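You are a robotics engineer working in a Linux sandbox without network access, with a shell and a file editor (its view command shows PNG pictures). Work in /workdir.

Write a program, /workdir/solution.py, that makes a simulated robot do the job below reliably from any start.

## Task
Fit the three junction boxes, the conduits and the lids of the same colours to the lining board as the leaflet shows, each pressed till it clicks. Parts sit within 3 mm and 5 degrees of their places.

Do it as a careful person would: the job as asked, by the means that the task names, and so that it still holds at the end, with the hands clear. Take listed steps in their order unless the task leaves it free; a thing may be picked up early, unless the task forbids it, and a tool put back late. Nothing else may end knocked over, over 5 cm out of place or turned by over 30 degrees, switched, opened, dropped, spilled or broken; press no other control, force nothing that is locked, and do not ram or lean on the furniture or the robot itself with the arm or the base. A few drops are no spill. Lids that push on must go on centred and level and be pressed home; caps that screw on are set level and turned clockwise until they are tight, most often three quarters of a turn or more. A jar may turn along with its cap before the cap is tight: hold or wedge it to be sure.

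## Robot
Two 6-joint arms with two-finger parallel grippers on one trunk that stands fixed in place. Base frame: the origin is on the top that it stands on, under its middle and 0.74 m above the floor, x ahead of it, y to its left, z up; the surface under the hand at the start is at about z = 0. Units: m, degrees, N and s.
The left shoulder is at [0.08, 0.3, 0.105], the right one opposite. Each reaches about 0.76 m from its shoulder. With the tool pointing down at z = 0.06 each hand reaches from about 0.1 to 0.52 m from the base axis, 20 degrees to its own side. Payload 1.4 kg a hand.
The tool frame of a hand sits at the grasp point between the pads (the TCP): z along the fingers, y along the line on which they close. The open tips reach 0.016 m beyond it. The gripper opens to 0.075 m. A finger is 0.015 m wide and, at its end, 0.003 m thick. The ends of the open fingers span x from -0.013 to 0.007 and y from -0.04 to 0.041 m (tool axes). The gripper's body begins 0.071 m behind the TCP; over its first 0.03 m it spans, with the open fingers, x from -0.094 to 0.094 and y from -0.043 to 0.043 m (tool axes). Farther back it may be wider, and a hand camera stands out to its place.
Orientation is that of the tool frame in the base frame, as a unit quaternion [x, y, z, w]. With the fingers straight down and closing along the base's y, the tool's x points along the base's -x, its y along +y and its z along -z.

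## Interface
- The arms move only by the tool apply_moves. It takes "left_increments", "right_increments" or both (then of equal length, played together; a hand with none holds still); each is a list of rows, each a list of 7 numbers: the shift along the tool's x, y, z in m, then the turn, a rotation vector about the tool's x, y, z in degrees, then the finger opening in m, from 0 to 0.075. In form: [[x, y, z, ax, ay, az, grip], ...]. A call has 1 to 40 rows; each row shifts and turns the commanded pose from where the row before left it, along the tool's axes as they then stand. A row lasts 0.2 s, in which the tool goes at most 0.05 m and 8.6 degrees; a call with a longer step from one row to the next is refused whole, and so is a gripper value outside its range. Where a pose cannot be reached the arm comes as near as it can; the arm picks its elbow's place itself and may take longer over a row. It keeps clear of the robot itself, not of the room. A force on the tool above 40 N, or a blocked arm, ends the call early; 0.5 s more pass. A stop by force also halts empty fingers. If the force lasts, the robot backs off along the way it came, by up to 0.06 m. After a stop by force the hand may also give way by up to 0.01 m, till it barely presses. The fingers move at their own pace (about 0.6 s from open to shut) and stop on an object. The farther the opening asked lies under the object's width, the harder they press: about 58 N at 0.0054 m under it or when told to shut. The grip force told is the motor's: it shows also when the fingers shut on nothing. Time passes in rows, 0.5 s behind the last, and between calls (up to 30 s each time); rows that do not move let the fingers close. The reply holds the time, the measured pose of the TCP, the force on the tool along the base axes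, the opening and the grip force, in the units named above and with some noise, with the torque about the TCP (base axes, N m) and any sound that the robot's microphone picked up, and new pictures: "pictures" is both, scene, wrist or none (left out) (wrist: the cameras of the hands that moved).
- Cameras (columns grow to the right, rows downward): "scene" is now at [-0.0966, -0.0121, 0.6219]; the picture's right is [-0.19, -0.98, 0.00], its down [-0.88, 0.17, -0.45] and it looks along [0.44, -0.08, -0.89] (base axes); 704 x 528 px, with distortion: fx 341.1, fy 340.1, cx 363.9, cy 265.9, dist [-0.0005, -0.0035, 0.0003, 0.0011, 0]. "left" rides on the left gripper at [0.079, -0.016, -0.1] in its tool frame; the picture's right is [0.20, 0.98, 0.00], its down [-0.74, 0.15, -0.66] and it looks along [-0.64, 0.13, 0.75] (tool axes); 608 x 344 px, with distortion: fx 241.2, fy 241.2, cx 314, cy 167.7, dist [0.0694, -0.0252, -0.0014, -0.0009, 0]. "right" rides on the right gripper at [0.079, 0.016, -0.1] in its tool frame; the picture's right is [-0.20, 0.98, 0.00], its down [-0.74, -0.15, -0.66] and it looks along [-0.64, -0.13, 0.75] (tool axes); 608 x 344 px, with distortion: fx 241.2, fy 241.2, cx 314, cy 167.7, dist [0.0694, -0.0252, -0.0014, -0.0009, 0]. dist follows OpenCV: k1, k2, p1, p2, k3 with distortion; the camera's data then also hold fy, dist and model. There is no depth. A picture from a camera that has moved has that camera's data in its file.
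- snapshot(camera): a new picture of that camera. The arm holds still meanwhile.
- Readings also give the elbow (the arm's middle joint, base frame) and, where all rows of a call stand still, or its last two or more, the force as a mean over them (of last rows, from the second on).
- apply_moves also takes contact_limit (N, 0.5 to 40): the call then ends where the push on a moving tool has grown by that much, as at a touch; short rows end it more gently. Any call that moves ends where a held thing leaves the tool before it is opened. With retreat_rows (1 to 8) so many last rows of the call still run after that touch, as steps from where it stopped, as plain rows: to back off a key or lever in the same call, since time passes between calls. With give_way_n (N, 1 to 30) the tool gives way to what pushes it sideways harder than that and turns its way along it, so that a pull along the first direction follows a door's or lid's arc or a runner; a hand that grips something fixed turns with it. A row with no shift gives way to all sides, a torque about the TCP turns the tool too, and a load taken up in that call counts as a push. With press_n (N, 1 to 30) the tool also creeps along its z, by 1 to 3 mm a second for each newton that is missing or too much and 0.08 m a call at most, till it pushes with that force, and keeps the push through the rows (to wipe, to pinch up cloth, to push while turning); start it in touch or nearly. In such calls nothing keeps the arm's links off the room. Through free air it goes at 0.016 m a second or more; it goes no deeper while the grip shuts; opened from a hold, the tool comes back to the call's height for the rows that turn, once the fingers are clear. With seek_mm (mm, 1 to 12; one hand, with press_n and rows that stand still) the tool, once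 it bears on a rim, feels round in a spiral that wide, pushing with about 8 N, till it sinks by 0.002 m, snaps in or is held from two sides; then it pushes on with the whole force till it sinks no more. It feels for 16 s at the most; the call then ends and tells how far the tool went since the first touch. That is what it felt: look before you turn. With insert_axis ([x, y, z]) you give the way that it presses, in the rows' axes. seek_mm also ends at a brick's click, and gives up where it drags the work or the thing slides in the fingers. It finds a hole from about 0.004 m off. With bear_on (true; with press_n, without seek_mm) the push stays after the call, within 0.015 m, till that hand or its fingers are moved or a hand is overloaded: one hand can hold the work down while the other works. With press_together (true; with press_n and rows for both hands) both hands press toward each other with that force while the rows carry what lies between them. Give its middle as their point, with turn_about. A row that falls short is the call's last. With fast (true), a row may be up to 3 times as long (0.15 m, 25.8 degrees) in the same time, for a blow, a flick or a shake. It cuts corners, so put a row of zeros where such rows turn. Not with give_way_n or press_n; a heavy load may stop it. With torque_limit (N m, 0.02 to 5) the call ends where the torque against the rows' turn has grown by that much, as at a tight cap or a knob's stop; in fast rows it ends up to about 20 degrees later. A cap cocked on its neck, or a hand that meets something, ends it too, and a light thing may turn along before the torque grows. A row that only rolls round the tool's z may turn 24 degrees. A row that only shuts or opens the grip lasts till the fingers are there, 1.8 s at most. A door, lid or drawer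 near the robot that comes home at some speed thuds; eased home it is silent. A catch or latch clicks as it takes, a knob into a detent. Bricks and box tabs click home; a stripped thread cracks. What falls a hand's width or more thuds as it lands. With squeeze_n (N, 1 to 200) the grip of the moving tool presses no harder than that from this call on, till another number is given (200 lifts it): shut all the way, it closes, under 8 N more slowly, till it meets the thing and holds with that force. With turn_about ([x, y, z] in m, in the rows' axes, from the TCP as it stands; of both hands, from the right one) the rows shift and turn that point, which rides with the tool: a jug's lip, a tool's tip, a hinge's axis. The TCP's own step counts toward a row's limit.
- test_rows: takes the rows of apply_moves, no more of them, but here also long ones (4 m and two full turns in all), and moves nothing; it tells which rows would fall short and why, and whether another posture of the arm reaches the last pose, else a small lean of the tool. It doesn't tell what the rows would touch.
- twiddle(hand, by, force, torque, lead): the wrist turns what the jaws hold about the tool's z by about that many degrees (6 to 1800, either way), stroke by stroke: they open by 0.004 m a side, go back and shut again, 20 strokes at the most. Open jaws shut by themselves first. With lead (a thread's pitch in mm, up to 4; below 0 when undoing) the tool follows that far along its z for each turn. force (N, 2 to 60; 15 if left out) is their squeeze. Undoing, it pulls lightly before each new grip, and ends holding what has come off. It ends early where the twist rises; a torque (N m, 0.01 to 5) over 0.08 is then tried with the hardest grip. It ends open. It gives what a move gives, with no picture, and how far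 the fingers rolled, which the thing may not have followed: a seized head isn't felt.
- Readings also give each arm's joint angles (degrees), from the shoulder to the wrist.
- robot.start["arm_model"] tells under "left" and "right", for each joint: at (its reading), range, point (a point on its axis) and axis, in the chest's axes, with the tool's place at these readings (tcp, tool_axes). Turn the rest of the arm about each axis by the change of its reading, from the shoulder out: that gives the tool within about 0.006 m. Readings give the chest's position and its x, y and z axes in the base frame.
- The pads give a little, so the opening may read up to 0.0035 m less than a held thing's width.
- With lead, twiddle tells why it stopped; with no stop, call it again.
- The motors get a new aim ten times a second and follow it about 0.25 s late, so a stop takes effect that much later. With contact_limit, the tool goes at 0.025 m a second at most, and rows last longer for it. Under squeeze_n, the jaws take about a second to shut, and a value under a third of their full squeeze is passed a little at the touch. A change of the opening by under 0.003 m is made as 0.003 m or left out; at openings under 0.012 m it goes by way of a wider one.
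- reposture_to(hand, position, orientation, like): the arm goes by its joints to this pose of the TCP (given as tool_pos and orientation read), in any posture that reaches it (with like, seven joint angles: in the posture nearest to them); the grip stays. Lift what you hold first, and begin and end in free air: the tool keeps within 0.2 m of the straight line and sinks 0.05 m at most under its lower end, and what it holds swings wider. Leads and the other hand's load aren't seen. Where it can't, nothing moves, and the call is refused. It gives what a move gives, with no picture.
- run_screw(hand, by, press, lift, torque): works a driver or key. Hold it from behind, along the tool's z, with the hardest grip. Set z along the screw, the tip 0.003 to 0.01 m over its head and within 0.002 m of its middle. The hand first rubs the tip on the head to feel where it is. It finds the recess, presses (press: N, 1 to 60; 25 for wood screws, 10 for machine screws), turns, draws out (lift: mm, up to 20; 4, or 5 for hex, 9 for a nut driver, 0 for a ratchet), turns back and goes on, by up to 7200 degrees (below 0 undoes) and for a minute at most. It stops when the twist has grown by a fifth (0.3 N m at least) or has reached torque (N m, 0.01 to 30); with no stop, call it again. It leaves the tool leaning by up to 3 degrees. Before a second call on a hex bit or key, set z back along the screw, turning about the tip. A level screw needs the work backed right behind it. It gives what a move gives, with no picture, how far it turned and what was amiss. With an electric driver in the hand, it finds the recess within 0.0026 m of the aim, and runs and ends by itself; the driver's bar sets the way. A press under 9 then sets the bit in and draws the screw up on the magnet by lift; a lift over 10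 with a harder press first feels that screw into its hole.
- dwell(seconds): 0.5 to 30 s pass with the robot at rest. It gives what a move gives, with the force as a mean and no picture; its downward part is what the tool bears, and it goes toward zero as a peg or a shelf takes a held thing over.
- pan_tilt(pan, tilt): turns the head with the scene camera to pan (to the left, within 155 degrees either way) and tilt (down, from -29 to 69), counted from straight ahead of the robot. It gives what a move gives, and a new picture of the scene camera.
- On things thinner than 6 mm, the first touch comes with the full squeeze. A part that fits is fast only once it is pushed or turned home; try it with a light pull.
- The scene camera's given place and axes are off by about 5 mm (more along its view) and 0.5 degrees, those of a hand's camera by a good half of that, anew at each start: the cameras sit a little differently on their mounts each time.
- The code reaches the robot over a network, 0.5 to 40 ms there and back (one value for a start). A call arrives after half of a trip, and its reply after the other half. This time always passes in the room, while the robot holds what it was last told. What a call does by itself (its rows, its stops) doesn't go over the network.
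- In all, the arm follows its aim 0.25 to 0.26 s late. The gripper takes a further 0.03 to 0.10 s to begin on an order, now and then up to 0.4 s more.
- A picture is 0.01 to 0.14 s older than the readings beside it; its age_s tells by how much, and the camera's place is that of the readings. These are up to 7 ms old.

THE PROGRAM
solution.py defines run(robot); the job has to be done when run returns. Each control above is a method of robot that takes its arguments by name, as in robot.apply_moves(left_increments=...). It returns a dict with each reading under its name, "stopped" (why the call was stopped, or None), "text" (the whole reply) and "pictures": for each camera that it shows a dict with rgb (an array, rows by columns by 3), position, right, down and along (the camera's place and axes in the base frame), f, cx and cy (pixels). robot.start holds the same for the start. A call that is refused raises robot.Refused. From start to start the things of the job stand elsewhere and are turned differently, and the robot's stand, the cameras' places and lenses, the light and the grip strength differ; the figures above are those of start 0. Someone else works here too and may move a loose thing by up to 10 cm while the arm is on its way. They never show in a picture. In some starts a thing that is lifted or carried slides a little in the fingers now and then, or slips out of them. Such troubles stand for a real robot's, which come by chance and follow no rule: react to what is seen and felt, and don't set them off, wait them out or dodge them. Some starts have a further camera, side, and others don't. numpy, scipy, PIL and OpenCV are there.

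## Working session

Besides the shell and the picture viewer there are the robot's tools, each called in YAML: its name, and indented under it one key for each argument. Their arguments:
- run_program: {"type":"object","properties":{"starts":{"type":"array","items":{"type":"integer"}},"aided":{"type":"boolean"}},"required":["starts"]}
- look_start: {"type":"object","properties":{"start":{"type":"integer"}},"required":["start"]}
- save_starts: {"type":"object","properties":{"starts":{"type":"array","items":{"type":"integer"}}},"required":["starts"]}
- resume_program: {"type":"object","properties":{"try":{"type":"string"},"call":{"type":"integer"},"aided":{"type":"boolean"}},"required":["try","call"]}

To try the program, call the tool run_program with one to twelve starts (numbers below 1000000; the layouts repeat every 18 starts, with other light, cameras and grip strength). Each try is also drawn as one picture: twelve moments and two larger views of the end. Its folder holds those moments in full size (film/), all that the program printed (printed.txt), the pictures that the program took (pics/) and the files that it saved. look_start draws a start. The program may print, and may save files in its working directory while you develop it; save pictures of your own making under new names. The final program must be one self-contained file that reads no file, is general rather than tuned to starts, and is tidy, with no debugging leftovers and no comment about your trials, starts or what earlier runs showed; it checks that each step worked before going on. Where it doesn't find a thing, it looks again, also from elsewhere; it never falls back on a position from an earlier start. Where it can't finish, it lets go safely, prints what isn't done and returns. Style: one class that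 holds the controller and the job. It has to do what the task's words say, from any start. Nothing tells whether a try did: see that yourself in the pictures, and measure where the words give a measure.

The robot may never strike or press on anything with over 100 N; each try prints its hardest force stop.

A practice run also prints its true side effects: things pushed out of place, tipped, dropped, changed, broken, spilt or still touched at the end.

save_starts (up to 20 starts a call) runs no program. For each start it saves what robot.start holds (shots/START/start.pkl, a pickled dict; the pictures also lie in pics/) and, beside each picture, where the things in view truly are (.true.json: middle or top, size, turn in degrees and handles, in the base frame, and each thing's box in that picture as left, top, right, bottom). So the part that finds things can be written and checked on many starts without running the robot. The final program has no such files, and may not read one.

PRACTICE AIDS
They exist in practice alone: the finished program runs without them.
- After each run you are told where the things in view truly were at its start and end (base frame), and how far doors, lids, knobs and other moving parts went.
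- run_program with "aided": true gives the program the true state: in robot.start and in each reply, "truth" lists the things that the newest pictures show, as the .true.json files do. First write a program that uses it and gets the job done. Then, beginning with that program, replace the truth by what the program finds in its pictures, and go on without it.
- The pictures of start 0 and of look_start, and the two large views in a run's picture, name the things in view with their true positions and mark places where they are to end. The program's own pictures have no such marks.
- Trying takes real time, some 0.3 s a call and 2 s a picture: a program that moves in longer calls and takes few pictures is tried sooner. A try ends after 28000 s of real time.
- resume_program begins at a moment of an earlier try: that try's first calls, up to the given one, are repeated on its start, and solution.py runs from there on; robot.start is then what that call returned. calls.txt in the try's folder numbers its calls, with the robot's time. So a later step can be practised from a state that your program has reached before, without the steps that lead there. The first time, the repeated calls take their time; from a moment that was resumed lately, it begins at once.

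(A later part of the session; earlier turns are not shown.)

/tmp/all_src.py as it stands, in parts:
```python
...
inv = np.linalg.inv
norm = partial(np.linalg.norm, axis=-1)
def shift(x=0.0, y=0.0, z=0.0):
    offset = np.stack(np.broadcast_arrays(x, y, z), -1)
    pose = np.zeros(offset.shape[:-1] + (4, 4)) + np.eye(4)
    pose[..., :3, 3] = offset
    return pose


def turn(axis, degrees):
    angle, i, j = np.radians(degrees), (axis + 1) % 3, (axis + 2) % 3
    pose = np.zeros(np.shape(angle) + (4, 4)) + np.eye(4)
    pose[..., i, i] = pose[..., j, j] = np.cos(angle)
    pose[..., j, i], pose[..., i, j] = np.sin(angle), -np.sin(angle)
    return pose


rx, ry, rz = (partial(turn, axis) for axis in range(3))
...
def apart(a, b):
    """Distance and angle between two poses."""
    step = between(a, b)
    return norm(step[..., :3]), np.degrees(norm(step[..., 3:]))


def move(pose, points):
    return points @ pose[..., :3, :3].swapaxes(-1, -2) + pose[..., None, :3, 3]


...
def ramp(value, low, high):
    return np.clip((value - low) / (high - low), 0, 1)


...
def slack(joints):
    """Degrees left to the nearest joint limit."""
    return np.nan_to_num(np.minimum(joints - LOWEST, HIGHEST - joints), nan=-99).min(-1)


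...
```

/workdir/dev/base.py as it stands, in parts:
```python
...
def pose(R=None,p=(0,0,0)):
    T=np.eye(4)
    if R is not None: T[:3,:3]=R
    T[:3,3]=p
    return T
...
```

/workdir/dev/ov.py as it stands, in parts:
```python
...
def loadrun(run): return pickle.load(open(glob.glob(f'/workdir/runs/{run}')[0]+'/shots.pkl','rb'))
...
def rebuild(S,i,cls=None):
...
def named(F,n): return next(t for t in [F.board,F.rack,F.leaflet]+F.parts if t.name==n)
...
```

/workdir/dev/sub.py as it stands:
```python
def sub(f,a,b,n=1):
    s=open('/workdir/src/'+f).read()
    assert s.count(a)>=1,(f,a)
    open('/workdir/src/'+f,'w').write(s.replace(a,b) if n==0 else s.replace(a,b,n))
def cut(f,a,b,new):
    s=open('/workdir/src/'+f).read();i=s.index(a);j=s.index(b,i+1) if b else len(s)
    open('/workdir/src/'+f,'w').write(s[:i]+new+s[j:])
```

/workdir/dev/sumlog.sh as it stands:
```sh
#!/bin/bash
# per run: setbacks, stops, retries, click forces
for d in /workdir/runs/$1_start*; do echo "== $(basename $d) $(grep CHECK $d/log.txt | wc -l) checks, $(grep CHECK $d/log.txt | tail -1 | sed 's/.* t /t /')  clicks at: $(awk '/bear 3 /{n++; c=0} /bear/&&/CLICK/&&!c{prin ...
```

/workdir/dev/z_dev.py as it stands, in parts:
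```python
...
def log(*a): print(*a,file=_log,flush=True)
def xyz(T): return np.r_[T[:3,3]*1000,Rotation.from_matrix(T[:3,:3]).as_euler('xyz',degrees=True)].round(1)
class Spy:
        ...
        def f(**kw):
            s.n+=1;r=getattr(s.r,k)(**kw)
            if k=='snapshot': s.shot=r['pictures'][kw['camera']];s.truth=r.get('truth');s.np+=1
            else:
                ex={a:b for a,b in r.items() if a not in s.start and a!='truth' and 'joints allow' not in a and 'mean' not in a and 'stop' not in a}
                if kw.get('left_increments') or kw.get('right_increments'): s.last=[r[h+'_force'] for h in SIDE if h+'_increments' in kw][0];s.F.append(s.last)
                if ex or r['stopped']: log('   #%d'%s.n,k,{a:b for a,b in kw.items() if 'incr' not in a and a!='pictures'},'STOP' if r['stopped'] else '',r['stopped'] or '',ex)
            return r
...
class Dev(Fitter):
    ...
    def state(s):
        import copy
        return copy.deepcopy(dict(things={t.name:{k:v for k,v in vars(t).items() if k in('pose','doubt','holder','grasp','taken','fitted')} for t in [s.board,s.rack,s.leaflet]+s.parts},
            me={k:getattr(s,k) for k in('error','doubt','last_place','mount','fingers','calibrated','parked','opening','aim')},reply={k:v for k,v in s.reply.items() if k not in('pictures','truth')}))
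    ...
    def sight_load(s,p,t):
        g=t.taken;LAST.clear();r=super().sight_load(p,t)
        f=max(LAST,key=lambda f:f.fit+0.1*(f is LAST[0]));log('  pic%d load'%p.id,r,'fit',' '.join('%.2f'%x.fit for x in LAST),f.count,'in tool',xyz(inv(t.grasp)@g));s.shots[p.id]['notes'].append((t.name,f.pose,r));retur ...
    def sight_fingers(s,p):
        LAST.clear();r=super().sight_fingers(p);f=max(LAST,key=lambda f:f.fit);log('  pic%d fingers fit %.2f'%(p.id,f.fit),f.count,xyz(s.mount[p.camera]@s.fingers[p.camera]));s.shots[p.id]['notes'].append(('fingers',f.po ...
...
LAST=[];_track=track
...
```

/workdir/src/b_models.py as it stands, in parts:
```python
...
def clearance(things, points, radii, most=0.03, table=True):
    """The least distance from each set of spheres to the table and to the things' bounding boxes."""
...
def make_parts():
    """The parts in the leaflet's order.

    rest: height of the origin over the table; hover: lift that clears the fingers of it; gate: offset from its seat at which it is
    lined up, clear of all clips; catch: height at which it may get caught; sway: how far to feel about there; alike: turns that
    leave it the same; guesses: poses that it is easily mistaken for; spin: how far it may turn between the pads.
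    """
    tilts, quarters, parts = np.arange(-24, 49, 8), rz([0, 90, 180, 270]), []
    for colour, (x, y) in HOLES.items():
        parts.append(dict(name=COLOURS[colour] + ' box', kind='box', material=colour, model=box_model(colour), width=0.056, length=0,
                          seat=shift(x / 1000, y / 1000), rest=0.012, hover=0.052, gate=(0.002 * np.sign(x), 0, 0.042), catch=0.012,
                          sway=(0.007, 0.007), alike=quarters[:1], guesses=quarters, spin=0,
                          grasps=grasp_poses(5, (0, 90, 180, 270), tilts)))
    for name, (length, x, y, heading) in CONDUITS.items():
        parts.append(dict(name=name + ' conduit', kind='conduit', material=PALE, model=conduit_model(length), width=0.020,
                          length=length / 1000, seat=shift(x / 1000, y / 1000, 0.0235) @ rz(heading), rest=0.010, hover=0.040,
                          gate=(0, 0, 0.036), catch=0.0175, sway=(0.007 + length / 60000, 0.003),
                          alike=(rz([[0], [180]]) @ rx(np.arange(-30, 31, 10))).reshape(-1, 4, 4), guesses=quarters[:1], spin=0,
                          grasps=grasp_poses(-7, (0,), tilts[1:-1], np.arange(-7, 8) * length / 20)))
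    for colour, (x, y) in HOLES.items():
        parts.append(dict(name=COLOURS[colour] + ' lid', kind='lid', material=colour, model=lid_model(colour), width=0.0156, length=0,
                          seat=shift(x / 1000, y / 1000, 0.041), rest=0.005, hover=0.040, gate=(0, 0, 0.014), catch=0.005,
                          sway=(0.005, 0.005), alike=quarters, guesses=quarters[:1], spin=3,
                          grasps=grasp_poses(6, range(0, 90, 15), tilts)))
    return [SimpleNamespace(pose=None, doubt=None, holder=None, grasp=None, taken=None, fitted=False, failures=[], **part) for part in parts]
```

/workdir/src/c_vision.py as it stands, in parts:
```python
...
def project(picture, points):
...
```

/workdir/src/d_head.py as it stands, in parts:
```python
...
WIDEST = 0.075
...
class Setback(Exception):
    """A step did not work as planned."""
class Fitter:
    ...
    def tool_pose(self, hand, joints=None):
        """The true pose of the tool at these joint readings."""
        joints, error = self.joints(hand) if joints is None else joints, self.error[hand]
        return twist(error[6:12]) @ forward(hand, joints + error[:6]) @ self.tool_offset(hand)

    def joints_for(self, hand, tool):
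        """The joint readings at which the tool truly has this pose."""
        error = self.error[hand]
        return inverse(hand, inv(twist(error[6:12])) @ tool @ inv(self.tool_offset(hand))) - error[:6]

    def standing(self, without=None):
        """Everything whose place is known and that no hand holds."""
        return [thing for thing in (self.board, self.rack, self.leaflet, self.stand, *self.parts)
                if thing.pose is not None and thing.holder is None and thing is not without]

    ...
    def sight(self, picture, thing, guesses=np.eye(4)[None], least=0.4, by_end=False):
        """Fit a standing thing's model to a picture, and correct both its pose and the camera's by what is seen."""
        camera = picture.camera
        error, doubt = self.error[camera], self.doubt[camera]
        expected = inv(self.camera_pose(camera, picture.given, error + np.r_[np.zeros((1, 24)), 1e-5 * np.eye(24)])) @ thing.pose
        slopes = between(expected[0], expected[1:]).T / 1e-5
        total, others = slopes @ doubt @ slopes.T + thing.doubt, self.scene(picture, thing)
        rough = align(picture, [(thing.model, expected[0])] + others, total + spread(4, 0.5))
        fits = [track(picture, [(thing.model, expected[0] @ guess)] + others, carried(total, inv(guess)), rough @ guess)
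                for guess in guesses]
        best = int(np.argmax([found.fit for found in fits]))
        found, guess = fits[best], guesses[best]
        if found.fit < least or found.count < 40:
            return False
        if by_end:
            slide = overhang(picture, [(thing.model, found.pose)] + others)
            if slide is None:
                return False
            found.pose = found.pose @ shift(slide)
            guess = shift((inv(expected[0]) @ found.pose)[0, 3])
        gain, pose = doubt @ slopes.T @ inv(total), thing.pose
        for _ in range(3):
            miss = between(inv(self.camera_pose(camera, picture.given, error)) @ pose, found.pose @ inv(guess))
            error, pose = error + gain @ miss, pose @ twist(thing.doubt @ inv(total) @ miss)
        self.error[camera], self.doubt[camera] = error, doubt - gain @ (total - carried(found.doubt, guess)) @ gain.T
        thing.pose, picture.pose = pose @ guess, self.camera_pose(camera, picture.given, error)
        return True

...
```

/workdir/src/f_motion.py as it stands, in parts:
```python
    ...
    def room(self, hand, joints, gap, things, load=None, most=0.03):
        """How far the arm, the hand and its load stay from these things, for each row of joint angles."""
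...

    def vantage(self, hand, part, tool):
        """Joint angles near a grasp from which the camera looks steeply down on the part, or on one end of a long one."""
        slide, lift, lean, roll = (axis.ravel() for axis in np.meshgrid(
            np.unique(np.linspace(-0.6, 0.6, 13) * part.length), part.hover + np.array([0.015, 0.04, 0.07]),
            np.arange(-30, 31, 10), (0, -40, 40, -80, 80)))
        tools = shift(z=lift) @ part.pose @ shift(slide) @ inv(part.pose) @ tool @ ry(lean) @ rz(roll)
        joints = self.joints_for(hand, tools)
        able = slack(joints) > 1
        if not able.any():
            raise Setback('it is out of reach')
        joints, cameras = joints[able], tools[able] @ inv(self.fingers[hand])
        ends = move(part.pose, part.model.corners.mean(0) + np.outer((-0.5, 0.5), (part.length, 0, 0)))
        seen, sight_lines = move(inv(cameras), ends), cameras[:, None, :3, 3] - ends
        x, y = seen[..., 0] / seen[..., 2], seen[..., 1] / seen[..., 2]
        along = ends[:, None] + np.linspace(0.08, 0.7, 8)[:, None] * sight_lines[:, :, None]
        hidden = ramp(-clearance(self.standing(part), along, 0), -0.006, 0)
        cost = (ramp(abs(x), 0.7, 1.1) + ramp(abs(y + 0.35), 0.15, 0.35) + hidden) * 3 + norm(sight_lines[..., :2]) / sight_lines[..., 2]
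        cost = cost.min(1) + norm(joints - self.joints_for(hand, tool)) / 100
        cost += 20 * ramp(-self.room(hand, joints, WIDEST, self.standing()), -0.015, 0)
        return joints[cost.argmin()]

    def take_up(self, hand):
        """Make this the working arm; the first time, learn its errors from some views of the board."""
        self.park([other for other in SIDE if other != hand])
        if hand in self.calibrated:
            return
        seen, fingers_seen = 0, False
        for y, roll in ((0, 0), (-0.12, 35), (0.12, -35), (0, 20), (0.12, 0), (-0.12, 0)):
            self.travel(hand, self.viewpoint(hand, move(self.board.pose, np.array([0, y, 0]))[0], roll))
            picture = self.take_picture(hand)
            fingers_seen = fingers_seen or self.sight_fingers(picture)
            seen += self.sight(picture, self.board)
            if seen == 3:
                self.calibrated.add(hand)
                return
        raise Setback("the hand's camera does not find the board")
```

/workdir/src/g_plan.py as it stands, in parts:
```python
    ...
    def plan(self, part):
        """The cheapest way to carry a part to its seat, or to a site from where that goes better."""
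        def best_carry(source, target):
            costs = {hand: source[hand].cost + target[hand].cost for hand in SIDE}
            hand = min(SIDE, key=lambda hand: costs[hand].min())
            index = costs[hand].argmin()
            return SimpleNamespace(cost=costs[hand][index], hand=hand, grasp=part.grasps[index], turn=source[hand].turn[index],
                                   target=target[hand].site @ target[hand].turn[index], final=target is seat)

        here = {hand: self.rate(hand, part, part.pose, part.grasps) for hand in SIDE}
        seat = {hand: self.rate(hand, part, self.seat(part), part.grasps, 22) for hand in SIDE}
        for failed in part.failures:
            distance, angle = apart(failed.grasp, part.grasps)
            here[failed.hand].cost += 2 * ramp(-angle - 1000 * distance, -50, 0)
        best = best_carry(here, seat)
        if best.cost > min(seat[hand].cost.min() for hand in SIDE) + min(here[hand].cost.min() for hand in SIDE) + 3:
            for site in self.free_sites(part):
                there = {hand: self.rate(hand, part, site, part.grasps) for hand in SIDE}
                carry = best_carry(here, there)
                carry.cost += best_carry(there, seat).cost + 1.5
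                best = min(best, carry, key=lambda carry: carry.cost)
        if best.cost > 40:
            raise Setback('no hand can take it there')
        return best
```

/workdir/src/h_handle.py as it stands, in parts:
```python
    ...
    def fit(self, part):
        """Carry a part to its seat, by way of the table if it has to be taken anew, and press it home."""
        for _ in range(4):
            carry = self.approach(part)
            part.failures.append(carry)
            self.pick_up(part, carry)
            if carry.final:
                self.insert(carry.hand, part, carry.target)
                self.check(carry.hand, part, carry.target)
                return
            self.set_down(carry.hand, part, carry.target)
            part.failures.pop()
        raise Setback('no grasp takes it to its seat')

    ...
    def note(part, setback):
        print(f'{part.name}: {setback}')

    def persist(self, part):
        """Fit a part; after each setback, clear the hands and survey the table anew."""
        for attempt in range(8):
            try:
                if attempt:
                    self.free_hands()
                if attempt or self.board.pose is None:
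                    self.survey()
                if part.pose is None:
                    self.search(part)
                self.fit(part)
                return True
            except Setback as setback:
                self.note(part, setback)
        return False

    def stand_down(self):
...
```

```bash
cd /workdir; python3 - <<'E'
p='dev/z_dev.py';s=open(p).read()
i=s.index("        f=max(LAST,key=lambda f:f.fit+0.1");j=s.index("    def sight_fingers")
s=s[:i]+"""        f=min(LAST,key=lambda f:sum(apart(f.pose,s.fingers[p.camera]@inv(t.grasp)))) if r else max(LAST,key=lambda f:f.fit)
        log('  pic%d load'%p.id,r,'fit %.2f'%f.fit,len(LAST),'in tool',xyz(inv(t.grasp)@g));s.shots[p.id]['notes'].append((t.name,f.pose,r));return r
"""+s[j:]
s=s.replace("'taken','fitted')","'taken','fitted','failures')")
open(p,'w').write(s)
E
./mk r3; grep -n "look_at_load\|IN_FINGERS" src/*.py
```

```text
(no output)
```

run_program:
  starts: [35,34,32,39,40,41]
  aided: true

```text
start 35: the program ran to its end; ended at 846 s after 368 calls; force stops 0; side effects: none; picture: runs/029_start35/film.png
truly, at the start (base frame, m): junction box middle [0.491, -0.351, 0.027], turned 65.0 degrees; box lid middle [0.641, -0.359, 0.014], turned -42.0 degrees; junction box middle [0.131, -0.463, 0.027], turned -120.0 degrees; box lid middle [0.635, -0.481, 0.014], turned -114.0 degrees; junction box middle [0.205, -0.37, 0.027], turned -164.0 degrees; box lid middle [0.276, -0.602, 0.014], turned -70.0 degrees; long conduit middle [0.343, 0.364, 0.01], turned 179.0 degrees; medium conduit middle [0.331, 0.306, 0.022], turned 180.0 degrees; short conduit middle [0.266, 0.129, 0.01], turned -101.0 degrees; insulating tape middle [0.71, 0.4, 0.01], turned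 -90.0 degrees; leaflet middle [0.63, -0.021, 0.133], turned -84.0 degrees
truly, at the end (base frame, m): junction box middle [0.255, 0.03, 0.056], turned -90.0 degrees; box lid middle [0.255, 0.03, 0.09], turned 0.0 degrees; junction box middle [0.255, -0.23, 0.056], turned -90.0 degrees; box lid middle [0.255, -0.23, 0.09], turned -90.0 degrees; junction box middle [0.395, -0.23, 0.056], turned -90.0 degrees; box lid middle [0.395, -0.23, 0.09], turned 0.0 degrees; long conduit middle [0.395, -0.066, 0.064], turned 90.0 degrees; medium conduit middle [0.255, -0.1, 0.064], turned 90.0 degrees; short conduit middle [0.325, -0.23, 0.064], turned -74.0 degrees
SETBACK #24 orange box it is not where it was seen
All parts are fitted.

start 34: the program ran to its end; ended at 678 s after 293 calls; force stops 0; side effects: none; picture: runs/029_start34/film.png
truly, at the start (base frame, m): junction box middle [0.478, -0.208, 0.027], turned 27.0 degrees; box lid middle [0.232, -0.336, 0.014], turned 0.0 degrees; junction box middle [0.599, -0.234, 0.027], turned -42.0 degrees; box lid middle [0.289, -0.23, 0.014], turned 150.0 degrees; junction box middle [0.163, -0.093, 0.027], turned -47.0 degrees; box lid middle [0.335, -0.337, 0.014], turned -12.0 degrees; long conduit middle [0.4, 0.542, 0.01], turned -51.0 degrees; medium conduit middle [0.283, 0.271, 0.012], turned -173.0 degrees; short conduit middle [0.46, 0.306, 0.01], turned 21.0 degrees; leaflet middle [0.627, 0.084, 0.133], turned -92.0 degrees; insulating tape middle [0.71, 0.55, 0.01], turned -90.0 degrees
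truly, at the end (base frame, m): junction box middle [0.255, 0.18, 0.056], turned -90.0 degrees; box lid middle [0.255, 0.18, 0.09], turned 0.0 degrees; junction box middle [0.255, -0.08, 0.056], turned -90.0 degrees; box lid middle [0.255, -0.08, 0.09], turned -180.0 degrees; junction box middle [0.395, -0.08, 0.056], turned -90.0 degrees; box lid middle [0.395, -0.08, 0.09], turned 1.0 degrees; long conduit middle [0.395, 0.084, 0.064], turned 90.0 degrees; medium conduit middle [0.255, 0.05, 0.064], turned 90.0 degrees; short conduit middle [0.325, -0.08, 0.064], turned 90.0 degrees
All parts are fitted.

start 32: the program ran to its end; ended at 894 s after 358 calls; force stops 0; side effects: none; picture: runs/029_start32/film.png
truly, at the start (base frame, m): junction box middle [0.345, -0.18, 0.027], turned -152.0 degrees; box lid middle [0.566, -0.281, 0.014], turned 176.0 degrees; junction box middle [0.519, -0.186, 0.027], turned 46.0 degrees; box lid middle [0.158, 0.039, 0.014], turned -60.0 degrees; junction box middle [0.386, -0.352, 0.027], turned -152.0 degrees; box lid middle [0.044, -0.138, 0.014], turned 2.0 degrees; long conduit middle [0.346, 0.589, 0.01], turned -140.0 degrees; medium conduit middle [0.36, 0.444, 0.022], turned 0.0 degrees; short conduit middle [0.27, 0.36, 0.016], turned 90.0 degrees; leaflet middle [0.553, 0.148, 0.133], turned -84.0 degrees
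truly, at the end (base frame, m): junction box middle [0.255, 0.23, 0.056], turned -90.0 degrees; box lid middle [0.255, 0.23, 0.09], turned -90.0 degrees; junction box middle [0.255, -0.03, 0.056], turned -90.0 degrees; box lid middle [0.255, -0.03, 0.09], turned -91.0 degrees; junction box middle [0.395, -0.03, 0.056], turned -90.0 degrees; box lid middle [0.395, -0.03, 0.09], turned -1.0 degrees; long conduit middle [0.395, 0.134, 0.064], turned 90.0 degrees; medium conduit middle [0.255, 0.1, 0.064], turned -90.0 degrees; short conduit middle [0.325, -0.03, 0.064], turned 89.0 degrees
SETBACK #133 short conduit it is not where it was seen
SETBACK #150 short conduit it is not where it was seen
SETBACK #167 short conduit it is not where it was seen
All parts are fitted.

start 39: the program ran to its end; ended at 870 s after 359 calls; force stops 0; side effects: none; picture: runs/029_start39/film.png
truly, at the start (base frame, m): junction box middle [0.515, -0.262, 0.027], turned -37.0 degrees; box lid middle [0.459, -0.507, 0.014], turned 155.0 degrees; junction box middle [0.362, -0.378, 0.027], turned 21.0 degrees; box lid middle [0.311, -0.495, 0.014], turned -63.0 degrees; junction box middle [0.242, -0.308, 0.027], turned 49.0 degrees; box lid middle [0.193, -0.48, 0.014], turned 73.0 degrees; long conduit middle [0.351, 0.499, 0.01], turned -4.0 degrees; medium conduit middle [0.36, 0.344, 0.022], turned 0.0 degrees; short conduit middle [0.302, 0.218, 0.012], turned -86.0 degrees; leaflet middle [0.569, 0.088, 0.133], turned -75.0 degrees; insulating tape middle [0.71, 0.5, 0.01], turned -90.0 degrees
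truly, at the end (base frame, m): junction box middle [0.255, 0.13, 0.056], turned -90.0 degrees; box lid middle [0.255, 0.13, 0.09], turned -89.0 degrees; junction box middle [0.255, -0.13, 0.056], turned -90.0 degrees; box lid middle [0.255, -0.13, 0.09], turned 0.0 degrees; junction box middle [0.395, -0.13, 0.056], turned -90.0 degrees; box lid middle [0.395, -0.13, 0.09], turned -180.0 degrees; long conduit middle [0.395, 0.034, 0.064], turned -90.0 degrees; medium conduit middle [0.255, 0.0, 0.064], turned -90.0 degrees; short conduit middle [0.325, -0.13, 0.064], turned 59.0 degrees
SETBACK #181 short conduit it is not where it was seen
All parts are fitted.

start 40: the program ran to its end; ended at 762 s after 331 calls; force stops 0; side effects: none; picture: runs/029_start40/film.png
truly, at the start (base frame, m): junction box middle [0.126, -0.618, 0.027], turned -34.0 degrees; box lid middle [0.274, -0.551, 0.014], turned -173.0 degrees; junction box middle [0.394, -0.513, 0.027], turned 66.0 degrees; box lid middle [0.136, -0.499, 0.014], turned 63.0 degrees; junction box middle [0.514, -0.696, 0.027], turned -65.0 degrees; box lid middle [0.585, -0.59, 0.014], turned -117.0 degrees; long conduit middle [0.288, 0.267, 0.01], turned 22.0 degrees; medium conduit middle [0.237, 0.064, 0.016], turned 31.0 degrees; short conduit middle [0.476, -0.134, 0.01], turned -176.0 degrees; insulating tape middle [0.71, 0.3, 0.01], turned -90.0 degrees
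truly, at the end (base frame, m): junction box middle [0.255, -0.07, 0.056], turned -90.0 degrees; box lid middle [0.255, -0.07, 0.09], turned -90.0 degrees; junction box middle [0.255, -0.33, 0.056], turned -90.0 degrees; box lid middle [0.255, -0.33, 0.09], turned 180.0 degrees; junction box middle [0.395, -0.33, 0.056], turned -90.0 degrees; box lid middle [0.395, -0.33, 0.09], turned -91.0 degrees; long conduit middle [0.395, -0.166, 0.064], turned -90.0 degrees; medium conduit middle [0.255, -0.2, 0.064], turned 90.0 degrees; short conduit middle [0.325, -0.33, 0.064], turned 90.0 degrees
All parts are fitted.

start 41: the program ran to its end; ended at 811 s after 328 calls; force stops 0; side effects: none; picture: runs/029_start41/film.png
truly, at the start (base frame, m): junction box middle [0.182, -0.092, 0.027], turned 83.0 degrees; box lid middle [0.294, -0.302, 0.014], turned -19.0 degrees; junction box middle [0.465, -0.136, 0.027], turned 15.0 degrees; box lid middle [0.181, -0.177, 0.014], turned -118.0 degrees; junction box middle [0.428, -0.259, 0.027], turned 133.0 degrees; box lid middle [0.342, -0.113, 0.014], turned 42.0 degrees; long conduit middle [0.375, 0.717, 0.01], turned 35.0 degrees; medium conduit middle [0.256, 0.506, 0.017], turned -170.0 degrees; short conduit middle [0.325, 0.442, 0.01], turned 80.0 degrees; leaflet middle [0.614, 0.198, 0.133], turned -78.0 degrees
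truly, at the end (base frame, m): junction box middle [0.255, 0.33, 0.056], turned -90.0 degrees; box lid middle [0.255, 0.33, 0.09], turned -179.0 degrees; junction box middle [0.255, 0.07, 0.056], turned -90.0 degrees; box lid middle [0.255, 0.07, 0.09], turned -90.0 degrees; junction box middle [0.395, 0.07, 0.056], turned -91.0 degrees; box lid middle [0.395, 0.07, 0.09], turned 90.0 degrees; long conduit middle [0.395, 0.234, 0.064], turned -90.0 degrees; medium conduit middle [0.255, 0.2, 0.064], turned 90.0 degrees; short conduit middle [0.325, 0.07, 0.064], turned 90.0 degrees
All parts are fitted.
```

```bash
cd /workdir; dev/sumlog.sh 029 12; grep -n "short conduit" runs/029_start32/log.txt | sed 's/  */ /g' | cut -c1-150 | head -20; grep -n "short conduit" runs/029_start39/log.txt | sed 's/  */ /g' | cut -c1-150; cd dev; python3 - <<'E'
from ov import *
S=loadrun('029_start39')
for i,s in enumerate(S):
    T=s['truth'];T=T['things'] if isinstance(T,dict) else T
    t=[t for t in T if t['name']=='short conduit']
    if t and (i in(2,len(S)-1) or any('short' in n[0] for n in s['notes'])): print(i,{k:v for k,v in t[0].items() if k not in('name','box')})
E
```

```text
== 029_start32 9 checks, t 882.4 real 1449  clicks at: 25 25 20 4 8 4 16 12 12 
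40: #45 apply_moves {} STOP stopped in row 6 (right hand): the arm was blocked
42: #46 apply_moves {} STOP stopped in row 12 (right hand): the arm was blocked
139:SETBACK #133 short conduit it is not where it was seen
152:SETBACK #150 short conduit it is not where it was seen
165:SETBACK #167 short conduit it is not where it was seen
== 029_start34 9 checks, t 666.1 real 1035  clicks at: 20 20 25 4 8 (2 tries) 4 12 16 16 
== 029_start35 9 checks, t 835.8 real 1324  clicks at: 25 25 20 4 4 8 16 12 12 
19:SETBACK #24 orange box it is not where it was seen
== 029_start39 9 checks, t 859.0 real 1317  clicks at: 25 20 20 4 4 4 12 12 12 
166:SETBACK #181 short conduit it is not where it was seen
== 029_start40 9 checks, t 751.2 real 1229  clicks at: 20 16 20 8 4 3 (2 tries) 12 12 12 
== 029_start41 9 checks, t 799.5 real 1286  clicks at: 20 25 20 4 16 4 12 12 16 
130: plan short conduit left final cost 0.1 q [ 12. -4. 132. 44. -2. -19.] -> [-47. 30. 78. 59. -2. 48.] 3.8s
136: pic30 #131 sight short conduit True fit 0.53 106 moved [22.8 -1.2 0. -0. -0.1 5.6] cam [-1.5 0.3 -0.2 -0. 0.1 0.1]
137: plan short conduit left final cost 0.7 q [ 15. -1. 131. 51. 1. -18.] -> [-45. 34. 74. 65. -7. 43.] 5.6s
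138: pic31 #133 sight short conduit False fit 0.32 115 moved [0. 0. 0. 0. 0. 0.] cam [ 0. 0. -0. -0. 0. 0.]
139:SETBACK #133 short conduit it is not where it was seen
149: plan short conduit left stage [ 300. -200. 10. 10. 0. 180.] cost 7.2 q [ 18. 11. 124. 62. 4. -10.] -> [ -76. 49. 64. 53. 14. -106.] 29.2s
151: pic35 #150 sight short conduit False fit 0.40 25 moved [-0. 0. 0. 0. 0. 0.] cam [ 0. 0. -0. -0. 0. -0.]
152:SETBACK #150 short conduit it is not where it was seen
162: plan short conduit left stage [ 140. -100. 10. 0. 0. -135.] cost 6.9 q [ 26. -2. 133. 54. -7. -28.] -> [-87. 43. 69. 68. 1. -50.] 33.0s
164: pic39 #167 sight short conduit False fit 1.00 28 moved [0. 0. 0. 0. 0. 0.] cam [ 0. 0. 0. 0. 0. -0.]
165:SETBACK #167 short conduit it is not where it was seen
175: plan short conduit left stage [ 140. -100. 10. 0. 0. -135.] cost 5.2 q [ 25. -4. 135. 55. -7. -34.] -> [-86. 41. 72. 67. 1. -51.] 25.0s
177: pic43 #184 sight short conduit True fit 0.96 54 moved [ 7.8 5.3 -0. -0. -0.1 4.9] cam [ 1.5 0.6 -0. 0. 0.1 0.1]
178: plan short conduit left stage [ 180. -200. 10. 10. 0. 180.] cost 8.6 q [ 23. 2. 131. 59. -4. -28.] -> [-87. 45. 68. 56. 8. -95.] 29.3s
179: pic44 #186 sight short conduit True fit 0.98 50 moved [-0. -0.3 0. -0. 0. -0. ] cam [ 0.1 -0.4 -0.1 0. -0. -0. ]
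191: plan short conduit right final cost 0.1 q [ 35. -18. 144. 50. -3. -33.] -> [ 39. 20. 93. 56. 4. -37.] 3.7s
193: pic46 #205 sight short conduit True fit 0.94 97 moved [ 2.7 -5.3 0. -0. -0. -0.2] cam [-0.5 -0.1 0.4 -0. -0. -0. ]
194: plan short conduit right final cost 0.2 q [ 37. -18. 144. 49. -3. -35.] -> [ 39. 21. 92. 56. 5. -38.] 4.5s
195: pic47 #207 sight short conduit True fit 0.84 117 moved [-0. -0.8 0. 0. -0. 0.5] cam [-0.5 -1.6 -0.8 0. -0. 0. ]
222: pic52 #228 sight short conduit True fit 0.80 93 moved [-0.4 -0.4 0.3 0. 0. -0.3] cam [ 0. -0. 0. -0. -0. -0.]
144: plan short conduit left final cost 11.5 q [ -4. 1. 130. 39. -19. 7.] -> [-53. 37. 68. 53. -6. 55.] 5.4s
150: pic33 #161 sight short conduit True fit 0.88 111 moved [-7.3 -0.2 0.1 0. 0. 4.8] cam [ 0.2 -0.2 0.2 0. -0. 0. ]
151: plan short conduit left stage [120. 100. 10. 0. 0. -90.] cost 7.2 q [ -9. 14. 114. 49. -8. 11.] -> [-79. 8. 120. 50. 1. -14.] 41.2s
152: pic34 #163 sight short conduit True fit 0.91 43 moved [-0. -0.1 -0. -0. 0. -0.3] cam [-0.3 0.8 0.3 -0. -0. -0. ]
163: plan short conduit right final cost 0.1 q [79. 26. 96. 45. 4. 13.] -> [ 27. 4. 114. 48. 2. -26.] 3.7s
165: pic36 #181 sight short conduit False fit 0.09 117 moved [0. 0. 0. 0. 0. 0.] cam [ 0. 0. 0. 0. 0. -0.]
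166:SETBACK #181 short conduit it is not where it was seen
176: plan short conduit right final cost 0.1 q [ 73. 20. 105. 44. -6. -25.] -> [ 27. 4. 114. 48. 2. -26.] 5.1s
178: pic40 #198 sight short conduit True fit 0.91 75 moved [-1. 0.7 -0. 0. -0. -2. ] cam [-0.1 0.1 -0.1 0. 0. -0. ]
179: plan short conduit right final cost 0.2 q [ 73. 20. 105. 44. -7. -27.] -> [ 27. 4. 114. 48. 2. -26.] 8.1s
180: pic41 #200 sight short conduit True fit 0.89 103 moved [0. 0.6 0.2 0. 0.1 0. ] cam [-0.2 -0.6 0.2 -0. -0. -0. ]
206: pic46 #225 sight short conduit True fit 0.83 94 moved [-0.1 -0.1 0.2 -0. 0.5 -0.2] cam [-0. -0. 0. -0. 0. -0.]
207: CHECK short conduit t 571.2 real 923
2 {'centre': [0.302, 0.218, 0.012], 'size': [0.02, 0.104, 0.02], 'yaw': -86.0, 'tilt': 12, 'foot_top_z': [-0.002, 0.025]}
33 {'centre': [0.302, 0.218, 0.012], 'size': [0.02, 0.104, 0.02], 'yaw': -86.0, 'tilt': 12, 'foot_top_z': [-0.002, 0.025]}
34 {'centre': [0.302, 0.218, 0.012], 'size': [0.02, 0.104, 0.02], 'yaw': -86.0, 'tilt': 12, 'foot_top_z': [-0.002, 0.025]}
35 {'centre': [0.121, 0.099, 0.043], 'size': [0.02, 0.104, 0.02], 'yaw': -179.0, 'tilt': 19, 'foot_top_z': [0.03, 0.057]}
36 {'centre': [0.154, 0.055, 0.01], 'size': [0.02, 0.104, 0.02], 'yaw': 133.0, 'tilt': 70, 'foot_top_z': [-0.003, 0.023]}
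40 {'centre': [0.154, 0.055, 0.01], 'size': [0.02, 0.104, 0.02], 'yaw': 133.0, 'tilt': 70, 'foot_top_z': [-0.003, 0.023]}
41 {'centre': [0.154, 0.055, 0.01], 'size': [0.02, 0.104, 0.02], 'yaw': 133.0, 'tilt': 70, 'foot_top_z': [-0.003, 0.023]}
42 {'centre': [0.324, -0.135, 0.118], 'size': [0.02, 0.104, 0.02], 'yaw': 123.0, 'tilt': 89, 'foot_top_z': [0.107, 0.13]}
43 {'centre': [0.325, -0.131, 0.098], 'size': [0.02, 0.104, 0.02], 'yaw': 75.0, 'tilt': 88, 'foot_top_z': [0.087, 0.108]}
44 {'centre': [0.324, -0.131, 0.098], 'size': [0.02, 0.104, 0.02], 'yaw': 80.0, 'tilt': 88, 'foot_top_z': [0.087, 0.108]}
45 {'centre': [0.326, -0.13, 0.099], 'size': [0.02, 0.104, 0.02], 'yaw': 81.0, 'tilt': 89, 'foot_top_z': [0.088, 0.109]}
46 {'centre': [0.325, -0.13, 0.064], 'size': [0.02, 0.104, 0.02], 'yaw': 59.0, 'tilt': 89, 'foot_top_z': [0.053, 0.075]}
72 {'centre': [0.325, -0.13, 0.064], 'size': [0.02, 0.104, 0.02], 'yaw': 59.0, 'tilt': 89, 'foot_top_z': [0.053, 0.075]}
```

```bash
cd /workdir; sed -n '26,52p' runs/029_start32/log.txt | grep -v "settle" | sed 's/  */ /g' | cut -c1-200; cd dev; OMP_NUM_THREADS=1 python3 ov.py 029_start32 '[30,31,35,39,43,44]' 3 1
```

```text
 pic8 load True fit 0.63 17 in tool [ 0.9 -0. 0.1 0. -0.1 -0.1]
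 pic8 #32 sight board True fit 0.76 450 moved [ 0. 0. 0. 0. -0. -0.] cam [ 1.9 -1.7 -2.1 0.3 -0. 0.4]
 pic9 load True fit 0.62 17 in tool [ 0.7 -0. 0.7 0. -0.4 -0.1]
 pic9 #36 sight board True fit 0.65 433 moved [ 0. -0. 0. 0. 0. -0.] cam [ 0.9 -0.7 0.3 0.1 0.1 0. ]
 pic10 load True fit 0.58 17 in tool [ 0.6 -0.1 0.9 0. -0.5 -0.1]
 pic10 #38 sight board True fit 0.67 454 moved [-0. 0. 0. 0. 0. 0.] cam [-0.4 -0.2 -0.2 0.1 -0. -0. ]
 #39 glide True err [-0.3 0. 2.3] 0.13 F [-0.7, -1.4, -0.3]
 #40 bear 3 True [ 1.7 -1.4 0. -0.8 -0.1 -0.5] F [0.1, -0.6, 0.0]
 #41 bear 4 True [ 1.7 -0.9 -0.6 -0.5 -0.1 -0.2] F [1.9, 3.7, 4.8]
 #42 bear 8 True [ 0.9 -1.8 -1.9 -0.6 -0.2 -0.3] F [0.4, -0.9, 6.5]
 #43 bear 12 True [ 0.2 -2.8 -3.7 -1. -0.1 -0.3] F [-1.1, -1.4, 9.5]
 #44 bear 16 True [-0.1 -4.3 -5.3 -1.4 -0.1 -0.2] F [-0.6, 1.1, 13.9]
 #45 apply_moves {} STOP stopped in row 6 (right hand): the arm was blocked; the commanded pose is now the measured one {}
 #45 bear 20 False [-0.4 0.2 -0. -0.1 0.1 -0. ] F [-0.2, -1.2, 1.1]
 #46 apply_moves {} STOP stopped in row 12 (right hand): the arm was blocked; the commanded pose is now the measured one {'heard': 'snap'}
 #46 bear 25 False CLICK [-0. -0.1 -1.7 0.1 0.2 0. ] F [0.4, -0.7, 2.0]
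 #47 bear 1 True CLICK [ 0.5 -0.6 -1.9 -0.1 0.1 -0. ] F [-0.2, 0.4, 3.3]
 #48 fingers 0.0648 0.0651 0.0
 #49 glide True err [-1.1 -4.8 -9.7] 1.58 F [-3.4, -7.4, -0.6]
 pic11 #50 sight board True fit 0.66 310 moved [-0. 0. -0. -0. 0. 0.] cam [-0.8 0.7 -0.3 -0. -0. -0.1]
 pic11 #50 sight orange box True fit 0.67 0.69 0.61 0.67 220 moved [-0.6 0. -0.6 0.5 0.9 89.7] cam [-0. -0. -0. -0. 0. 0.]
 vantage [ -6. 4. -29. 27. 4. -74.]
 pic12 #52 sight board True fit 0.70 279 moved [ 0. -0. 0. 0. 0. -0.] cam [ 0.7 -1.6 -0.7 0.3 0.2 -0. ]
 pic12 #52 sight orange box True fit 0.78 0.67 0.63 0.62 343 moved [ 0.6 0.4 -0.8 -0.1 0.2 -0.4] cam [ 0. 0.2 -0.1 0. 0. 0. ]
 CHECK orange box t 115.0 real 201
```

View /workdir/view/a.png

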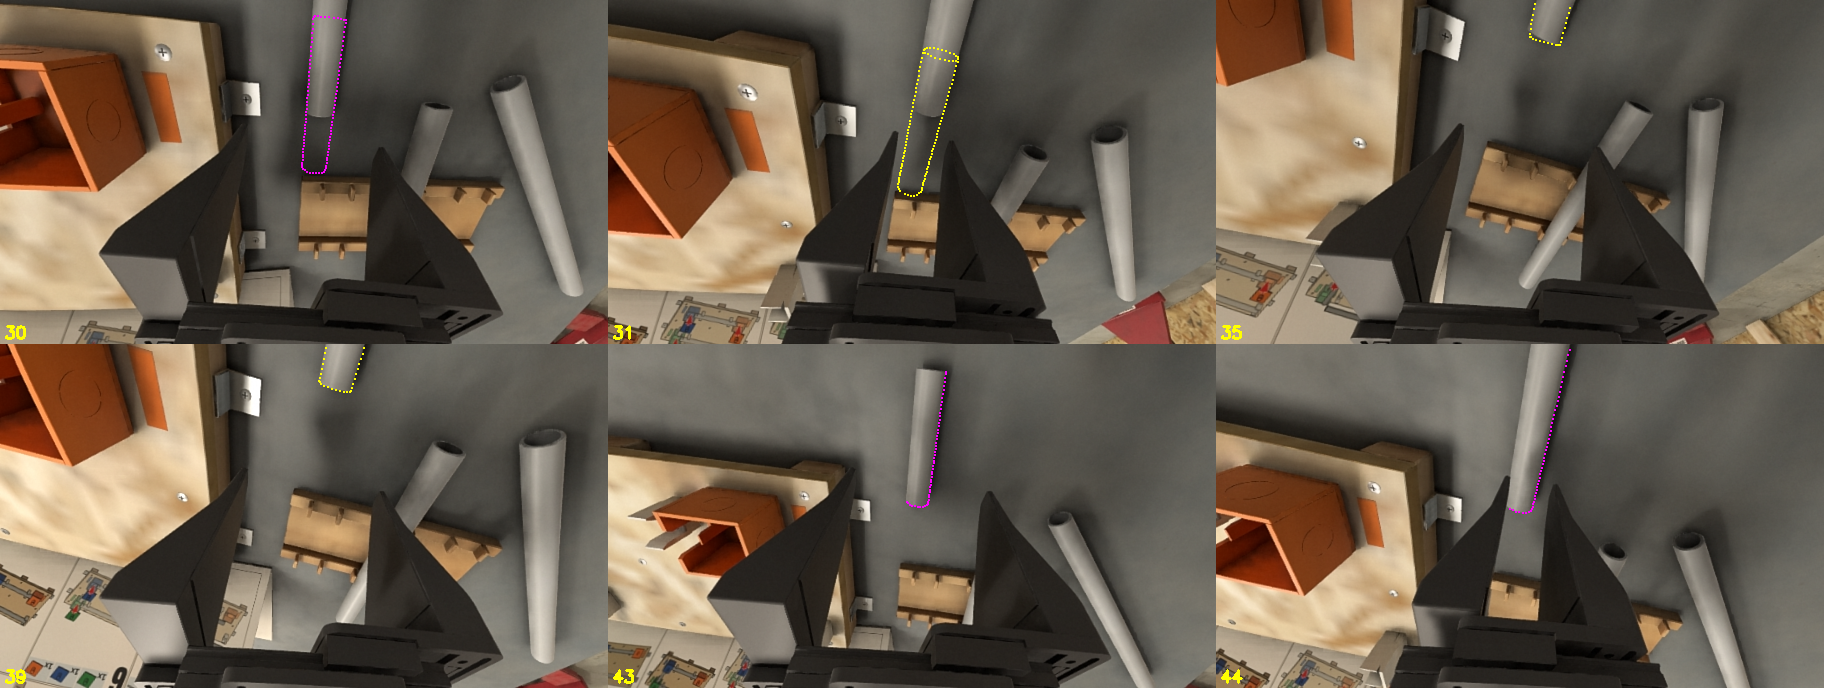

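```bash
cd /workdir/dev; python3 - <<'E'
from sub import *
sub('h_handle.py',"            part.failures.append(carry)\n","")
sub('h_handle.py',"            part.failures.pop()\n","")
sub('h_handle.py',"                self.note(part, setback)\n","                self.note(part, setback)\n                part.failures += part.plans[-1:]\n")
sub('g_plan.py',"here[failed.hand].cost += 2 * ramp","here[failed.hand].cost += 0.7 * len(part.failures) * ramp")
sub('g_plan.py',"""            raise Setback('no hand can take it there')
""","""            raise Setback('no hand can take it there')
        part.plans.append(best)
""")
sub('g_plan.py','''or to a site from where that goes better."""''','''or to a site from where that goes better; grasps that failed cost more."""''')
sub('b_models.py',"fitted=False, failures=[], **part) for part in parts]","fitted=False, plans=[], failures=[], **part)\n            for part in parts]")
sub('d_head.py',"best = int(np.argmax([found.fit for found in fits]))","best = int(np.argmax([found.fit + 0.03 * (found is fits[0]) for found in fits]))")
cut('f_motion.py',"    def vantage(self","    def take_up",'''    def vantage(self, hand, part, tool):
        """Joint angles near a grasp from which the camera looks steeply down on the part, or on one end of a long one."""
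        slides = np.linspace(-1, 1, 15) * (0.6 * part.length + 0.06) if part.length else 0
        slide, lift, lean, roll = (axis.ravel() for axis in np.meshgrid(
            slides, part.hover + np.array([0.015, 0.04, 0.07]), np.arange(-30, 31, 10), (0, -40, 40, -80, 80)))
        tools = shift(z=lift) @ part.pose @ shift(slide) @ inv(part.pose) @ tool @ ry(lean) @ rz(roll)
        joints = self.joints_for(hand, tools)
        able = slack(joints) > 1
        if not able.any():
            raise Setback('it is out of reach')
        joints, cameras = joints[able], tools[able] @ inv(self.fingers[hand])
        places = np.outer((-1, 1), (part.length / 2, max(part.length / 2 - 0.05, 0)))
        marks = move(part.pose, part.model.corners.mean(0) + np.outer(places, (1, 0, 0)))
        seen, sight_lines = move(inv(cameras), marks), cameras[:, None, :3, 3] - marks
        x, y = seen[..., 0] / seen[..., 2], seen[..., 1] / seen[..., 2]
        along = marks[:, None] + np.linspace(0.08, 0.7, 8)[:, None] * sight_lines[:, :, None]
        hidden = ramp(-clearance(self.standing(part), along, 0), -0.006, 0)
        cost = 3 * (ramp(abs(x), 0.7, 1.1) + ramp(abs(y + 0.35), 0.15, 0.35) + hidden) + norm(sight_lines[..., :2]) / sight_lines[..., 2]
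        cost = (cost[:, ::2] + 3 * ramp(abs(y[:, 1::2]), 0.6, 0.75)).min(1) + norm(joints - self.joints_for(hand, tool)) / 100
        cost += 20 * ramp(-self.room(hand, joints, WIDEST, self.standing()), -0.015, 0)
        return joints[cost.argmin()]

''')
E
cat > t58.py <<'E'
from ov import *
for run,i in (('029_start32',30),('029_start32',35),('029_start32',39),('029_start39',33),('029_start39',40)):
    S=loadrun(run);F,p=rebuild(S,i);part=named(F,'short conduit');part.failures=[]
    c=F.plan(part);h=c.hand;q=F.vantage(h,part,part.pose@c.turn@c.grasp)
    cam=F.tool_pose(h,q)@inv(F.fingers[h]);e=move(part.pose,np.array([[-.052,0,0],[.052,0,0]]))
    print(i,h,q.round(0),project(p,move(inv(cam),e)).round(0).ravel(),'old',project(p,move(inv(p.pose),e)).round(0).ravel(),xyz(part.pose))
E
OMP_NUM_THREADS=1 python3 t58.py
```

```text
30 left [  9.  10. 109.  73.   5. -18.] [298. 182. 324.  50.] old [300. 189. 326.  60.] [276.7 354.3  10.    0.    0.  173. ]
35 left [ 17.  13. 107.  76.   3.  -9.] [350. -87. 313. 107.] old [ 385. -213.  326.   58.] [193.5 357.5  10.    0.    0.    9. ]
39 left [ 20.   9. 111.  74.  -4. -23.] [ 375. -103.  327.  105.] old [ 411. -239.  336.   56.] [190.5 363.5  10.    0.    0.    0. ]
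33 left [ -6.   6. 113.  61. -19.   2.] [363.  48. 324. 175.] old [361.  48. 323. 174.] [304.7 222.3  10.    0.    0.    0. ]
40 right [ 72.  21.  90.  67.  -2. -24.] [301.  53. 328. 166.] old [309.  48. 333. 158.] [154.4  57.1  10.    0.    0.   45. ]
```

```bash
cd /workdir && ls && ls src dev runs | head -150 && cat mk mkfinal && wc -l src/*
```

```text
__pycache__
dev
mk
mkfinal
pics
runs
shots
solution.py
src
start0
view
dev:
ba.py
base.py
boards.pkl
bp.pkl
bp2.pkl
e1.py
e2.py
e3.py
e4.py
e5.py
e6.py
final_tail.py
kin0.py
lib.py
log.txt
mod.py
mont.py
ov.py
r1.py
r2.py
r3.py
reg.py
rv.py
sub.py
sumlog.sh
t1.py
t10.py
t11.py
t12.py
t13.py
t14.py
t15.py
t16.py
t17.py
t18.py
t19.py
t2.py
t20.py
t21.py
t22.py
t23.py
t24.py
t25.py
t26.py
t27.py
t28.py
t29.py
t3.py
t30.py
t31.py
t32.py
t33.py
t34.py
t35.py
t36.py
t37.py
t38.py
t39.py
t4.py
t40.py
t41.py
t42.py
t43.py
t44.py
t45.py
t46.py
t47.py
t48.py
t49.py
t5.py
t50.py
t51.py
t52.py
t53.py
t54.py
t55.py
t56.py
t57.py
t58.py
t6.py
t7.py
t8.py
t9.py
vis.py
z_dev.py

runs:
002_start16
003_start16
004_start16
005_start16
006_start16
006_start3
007_start16
008_start16
009_start16
010_start18
010_start19
010_start20
010_start21
010_start22
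010_start23
010_start24
010_start25
010_start26
011_start27
011_start28
011_start29
011_start30
011_start31
011_start32
011_start33
011_start34
011_start35
012_start19
012_start31
013_start31
014_start19
014_start21
014_start23
014_start27
014_start31
014_start34
015_start27
016_start27
017_start27
018_start27
019_start27
020_start27
021_start20
021_start22
021_start26
022_start18
022_start21
022_start22
022_start24
022_start27
022_start31
023_start24
024_start18
024_start24
024_start27
024_start31
025_start18
025_start19
025_start23
025_start25
026_start25
026_start26
#!/bin/bash
cd /workdir; cat src/[a-y]_*.py dev/z_dev.py dev/$1.py > solution.py; python3 -m py_compile solution.py
#!/bin/bash
cd /workdir; cat src/[a-y]_*.py dev/final_tail.py > solution.py; python3 -m py_compile solution.py
  144 src/a_geometry.py
  202 src/b_models.py
  250 src/c_vision.py
  174 src/d_head.py
  168 src/e_survey.py
  169 src/f_motion.py
   69 src/g_plan.py
  210 src/h_handle.py
 1386 total
```

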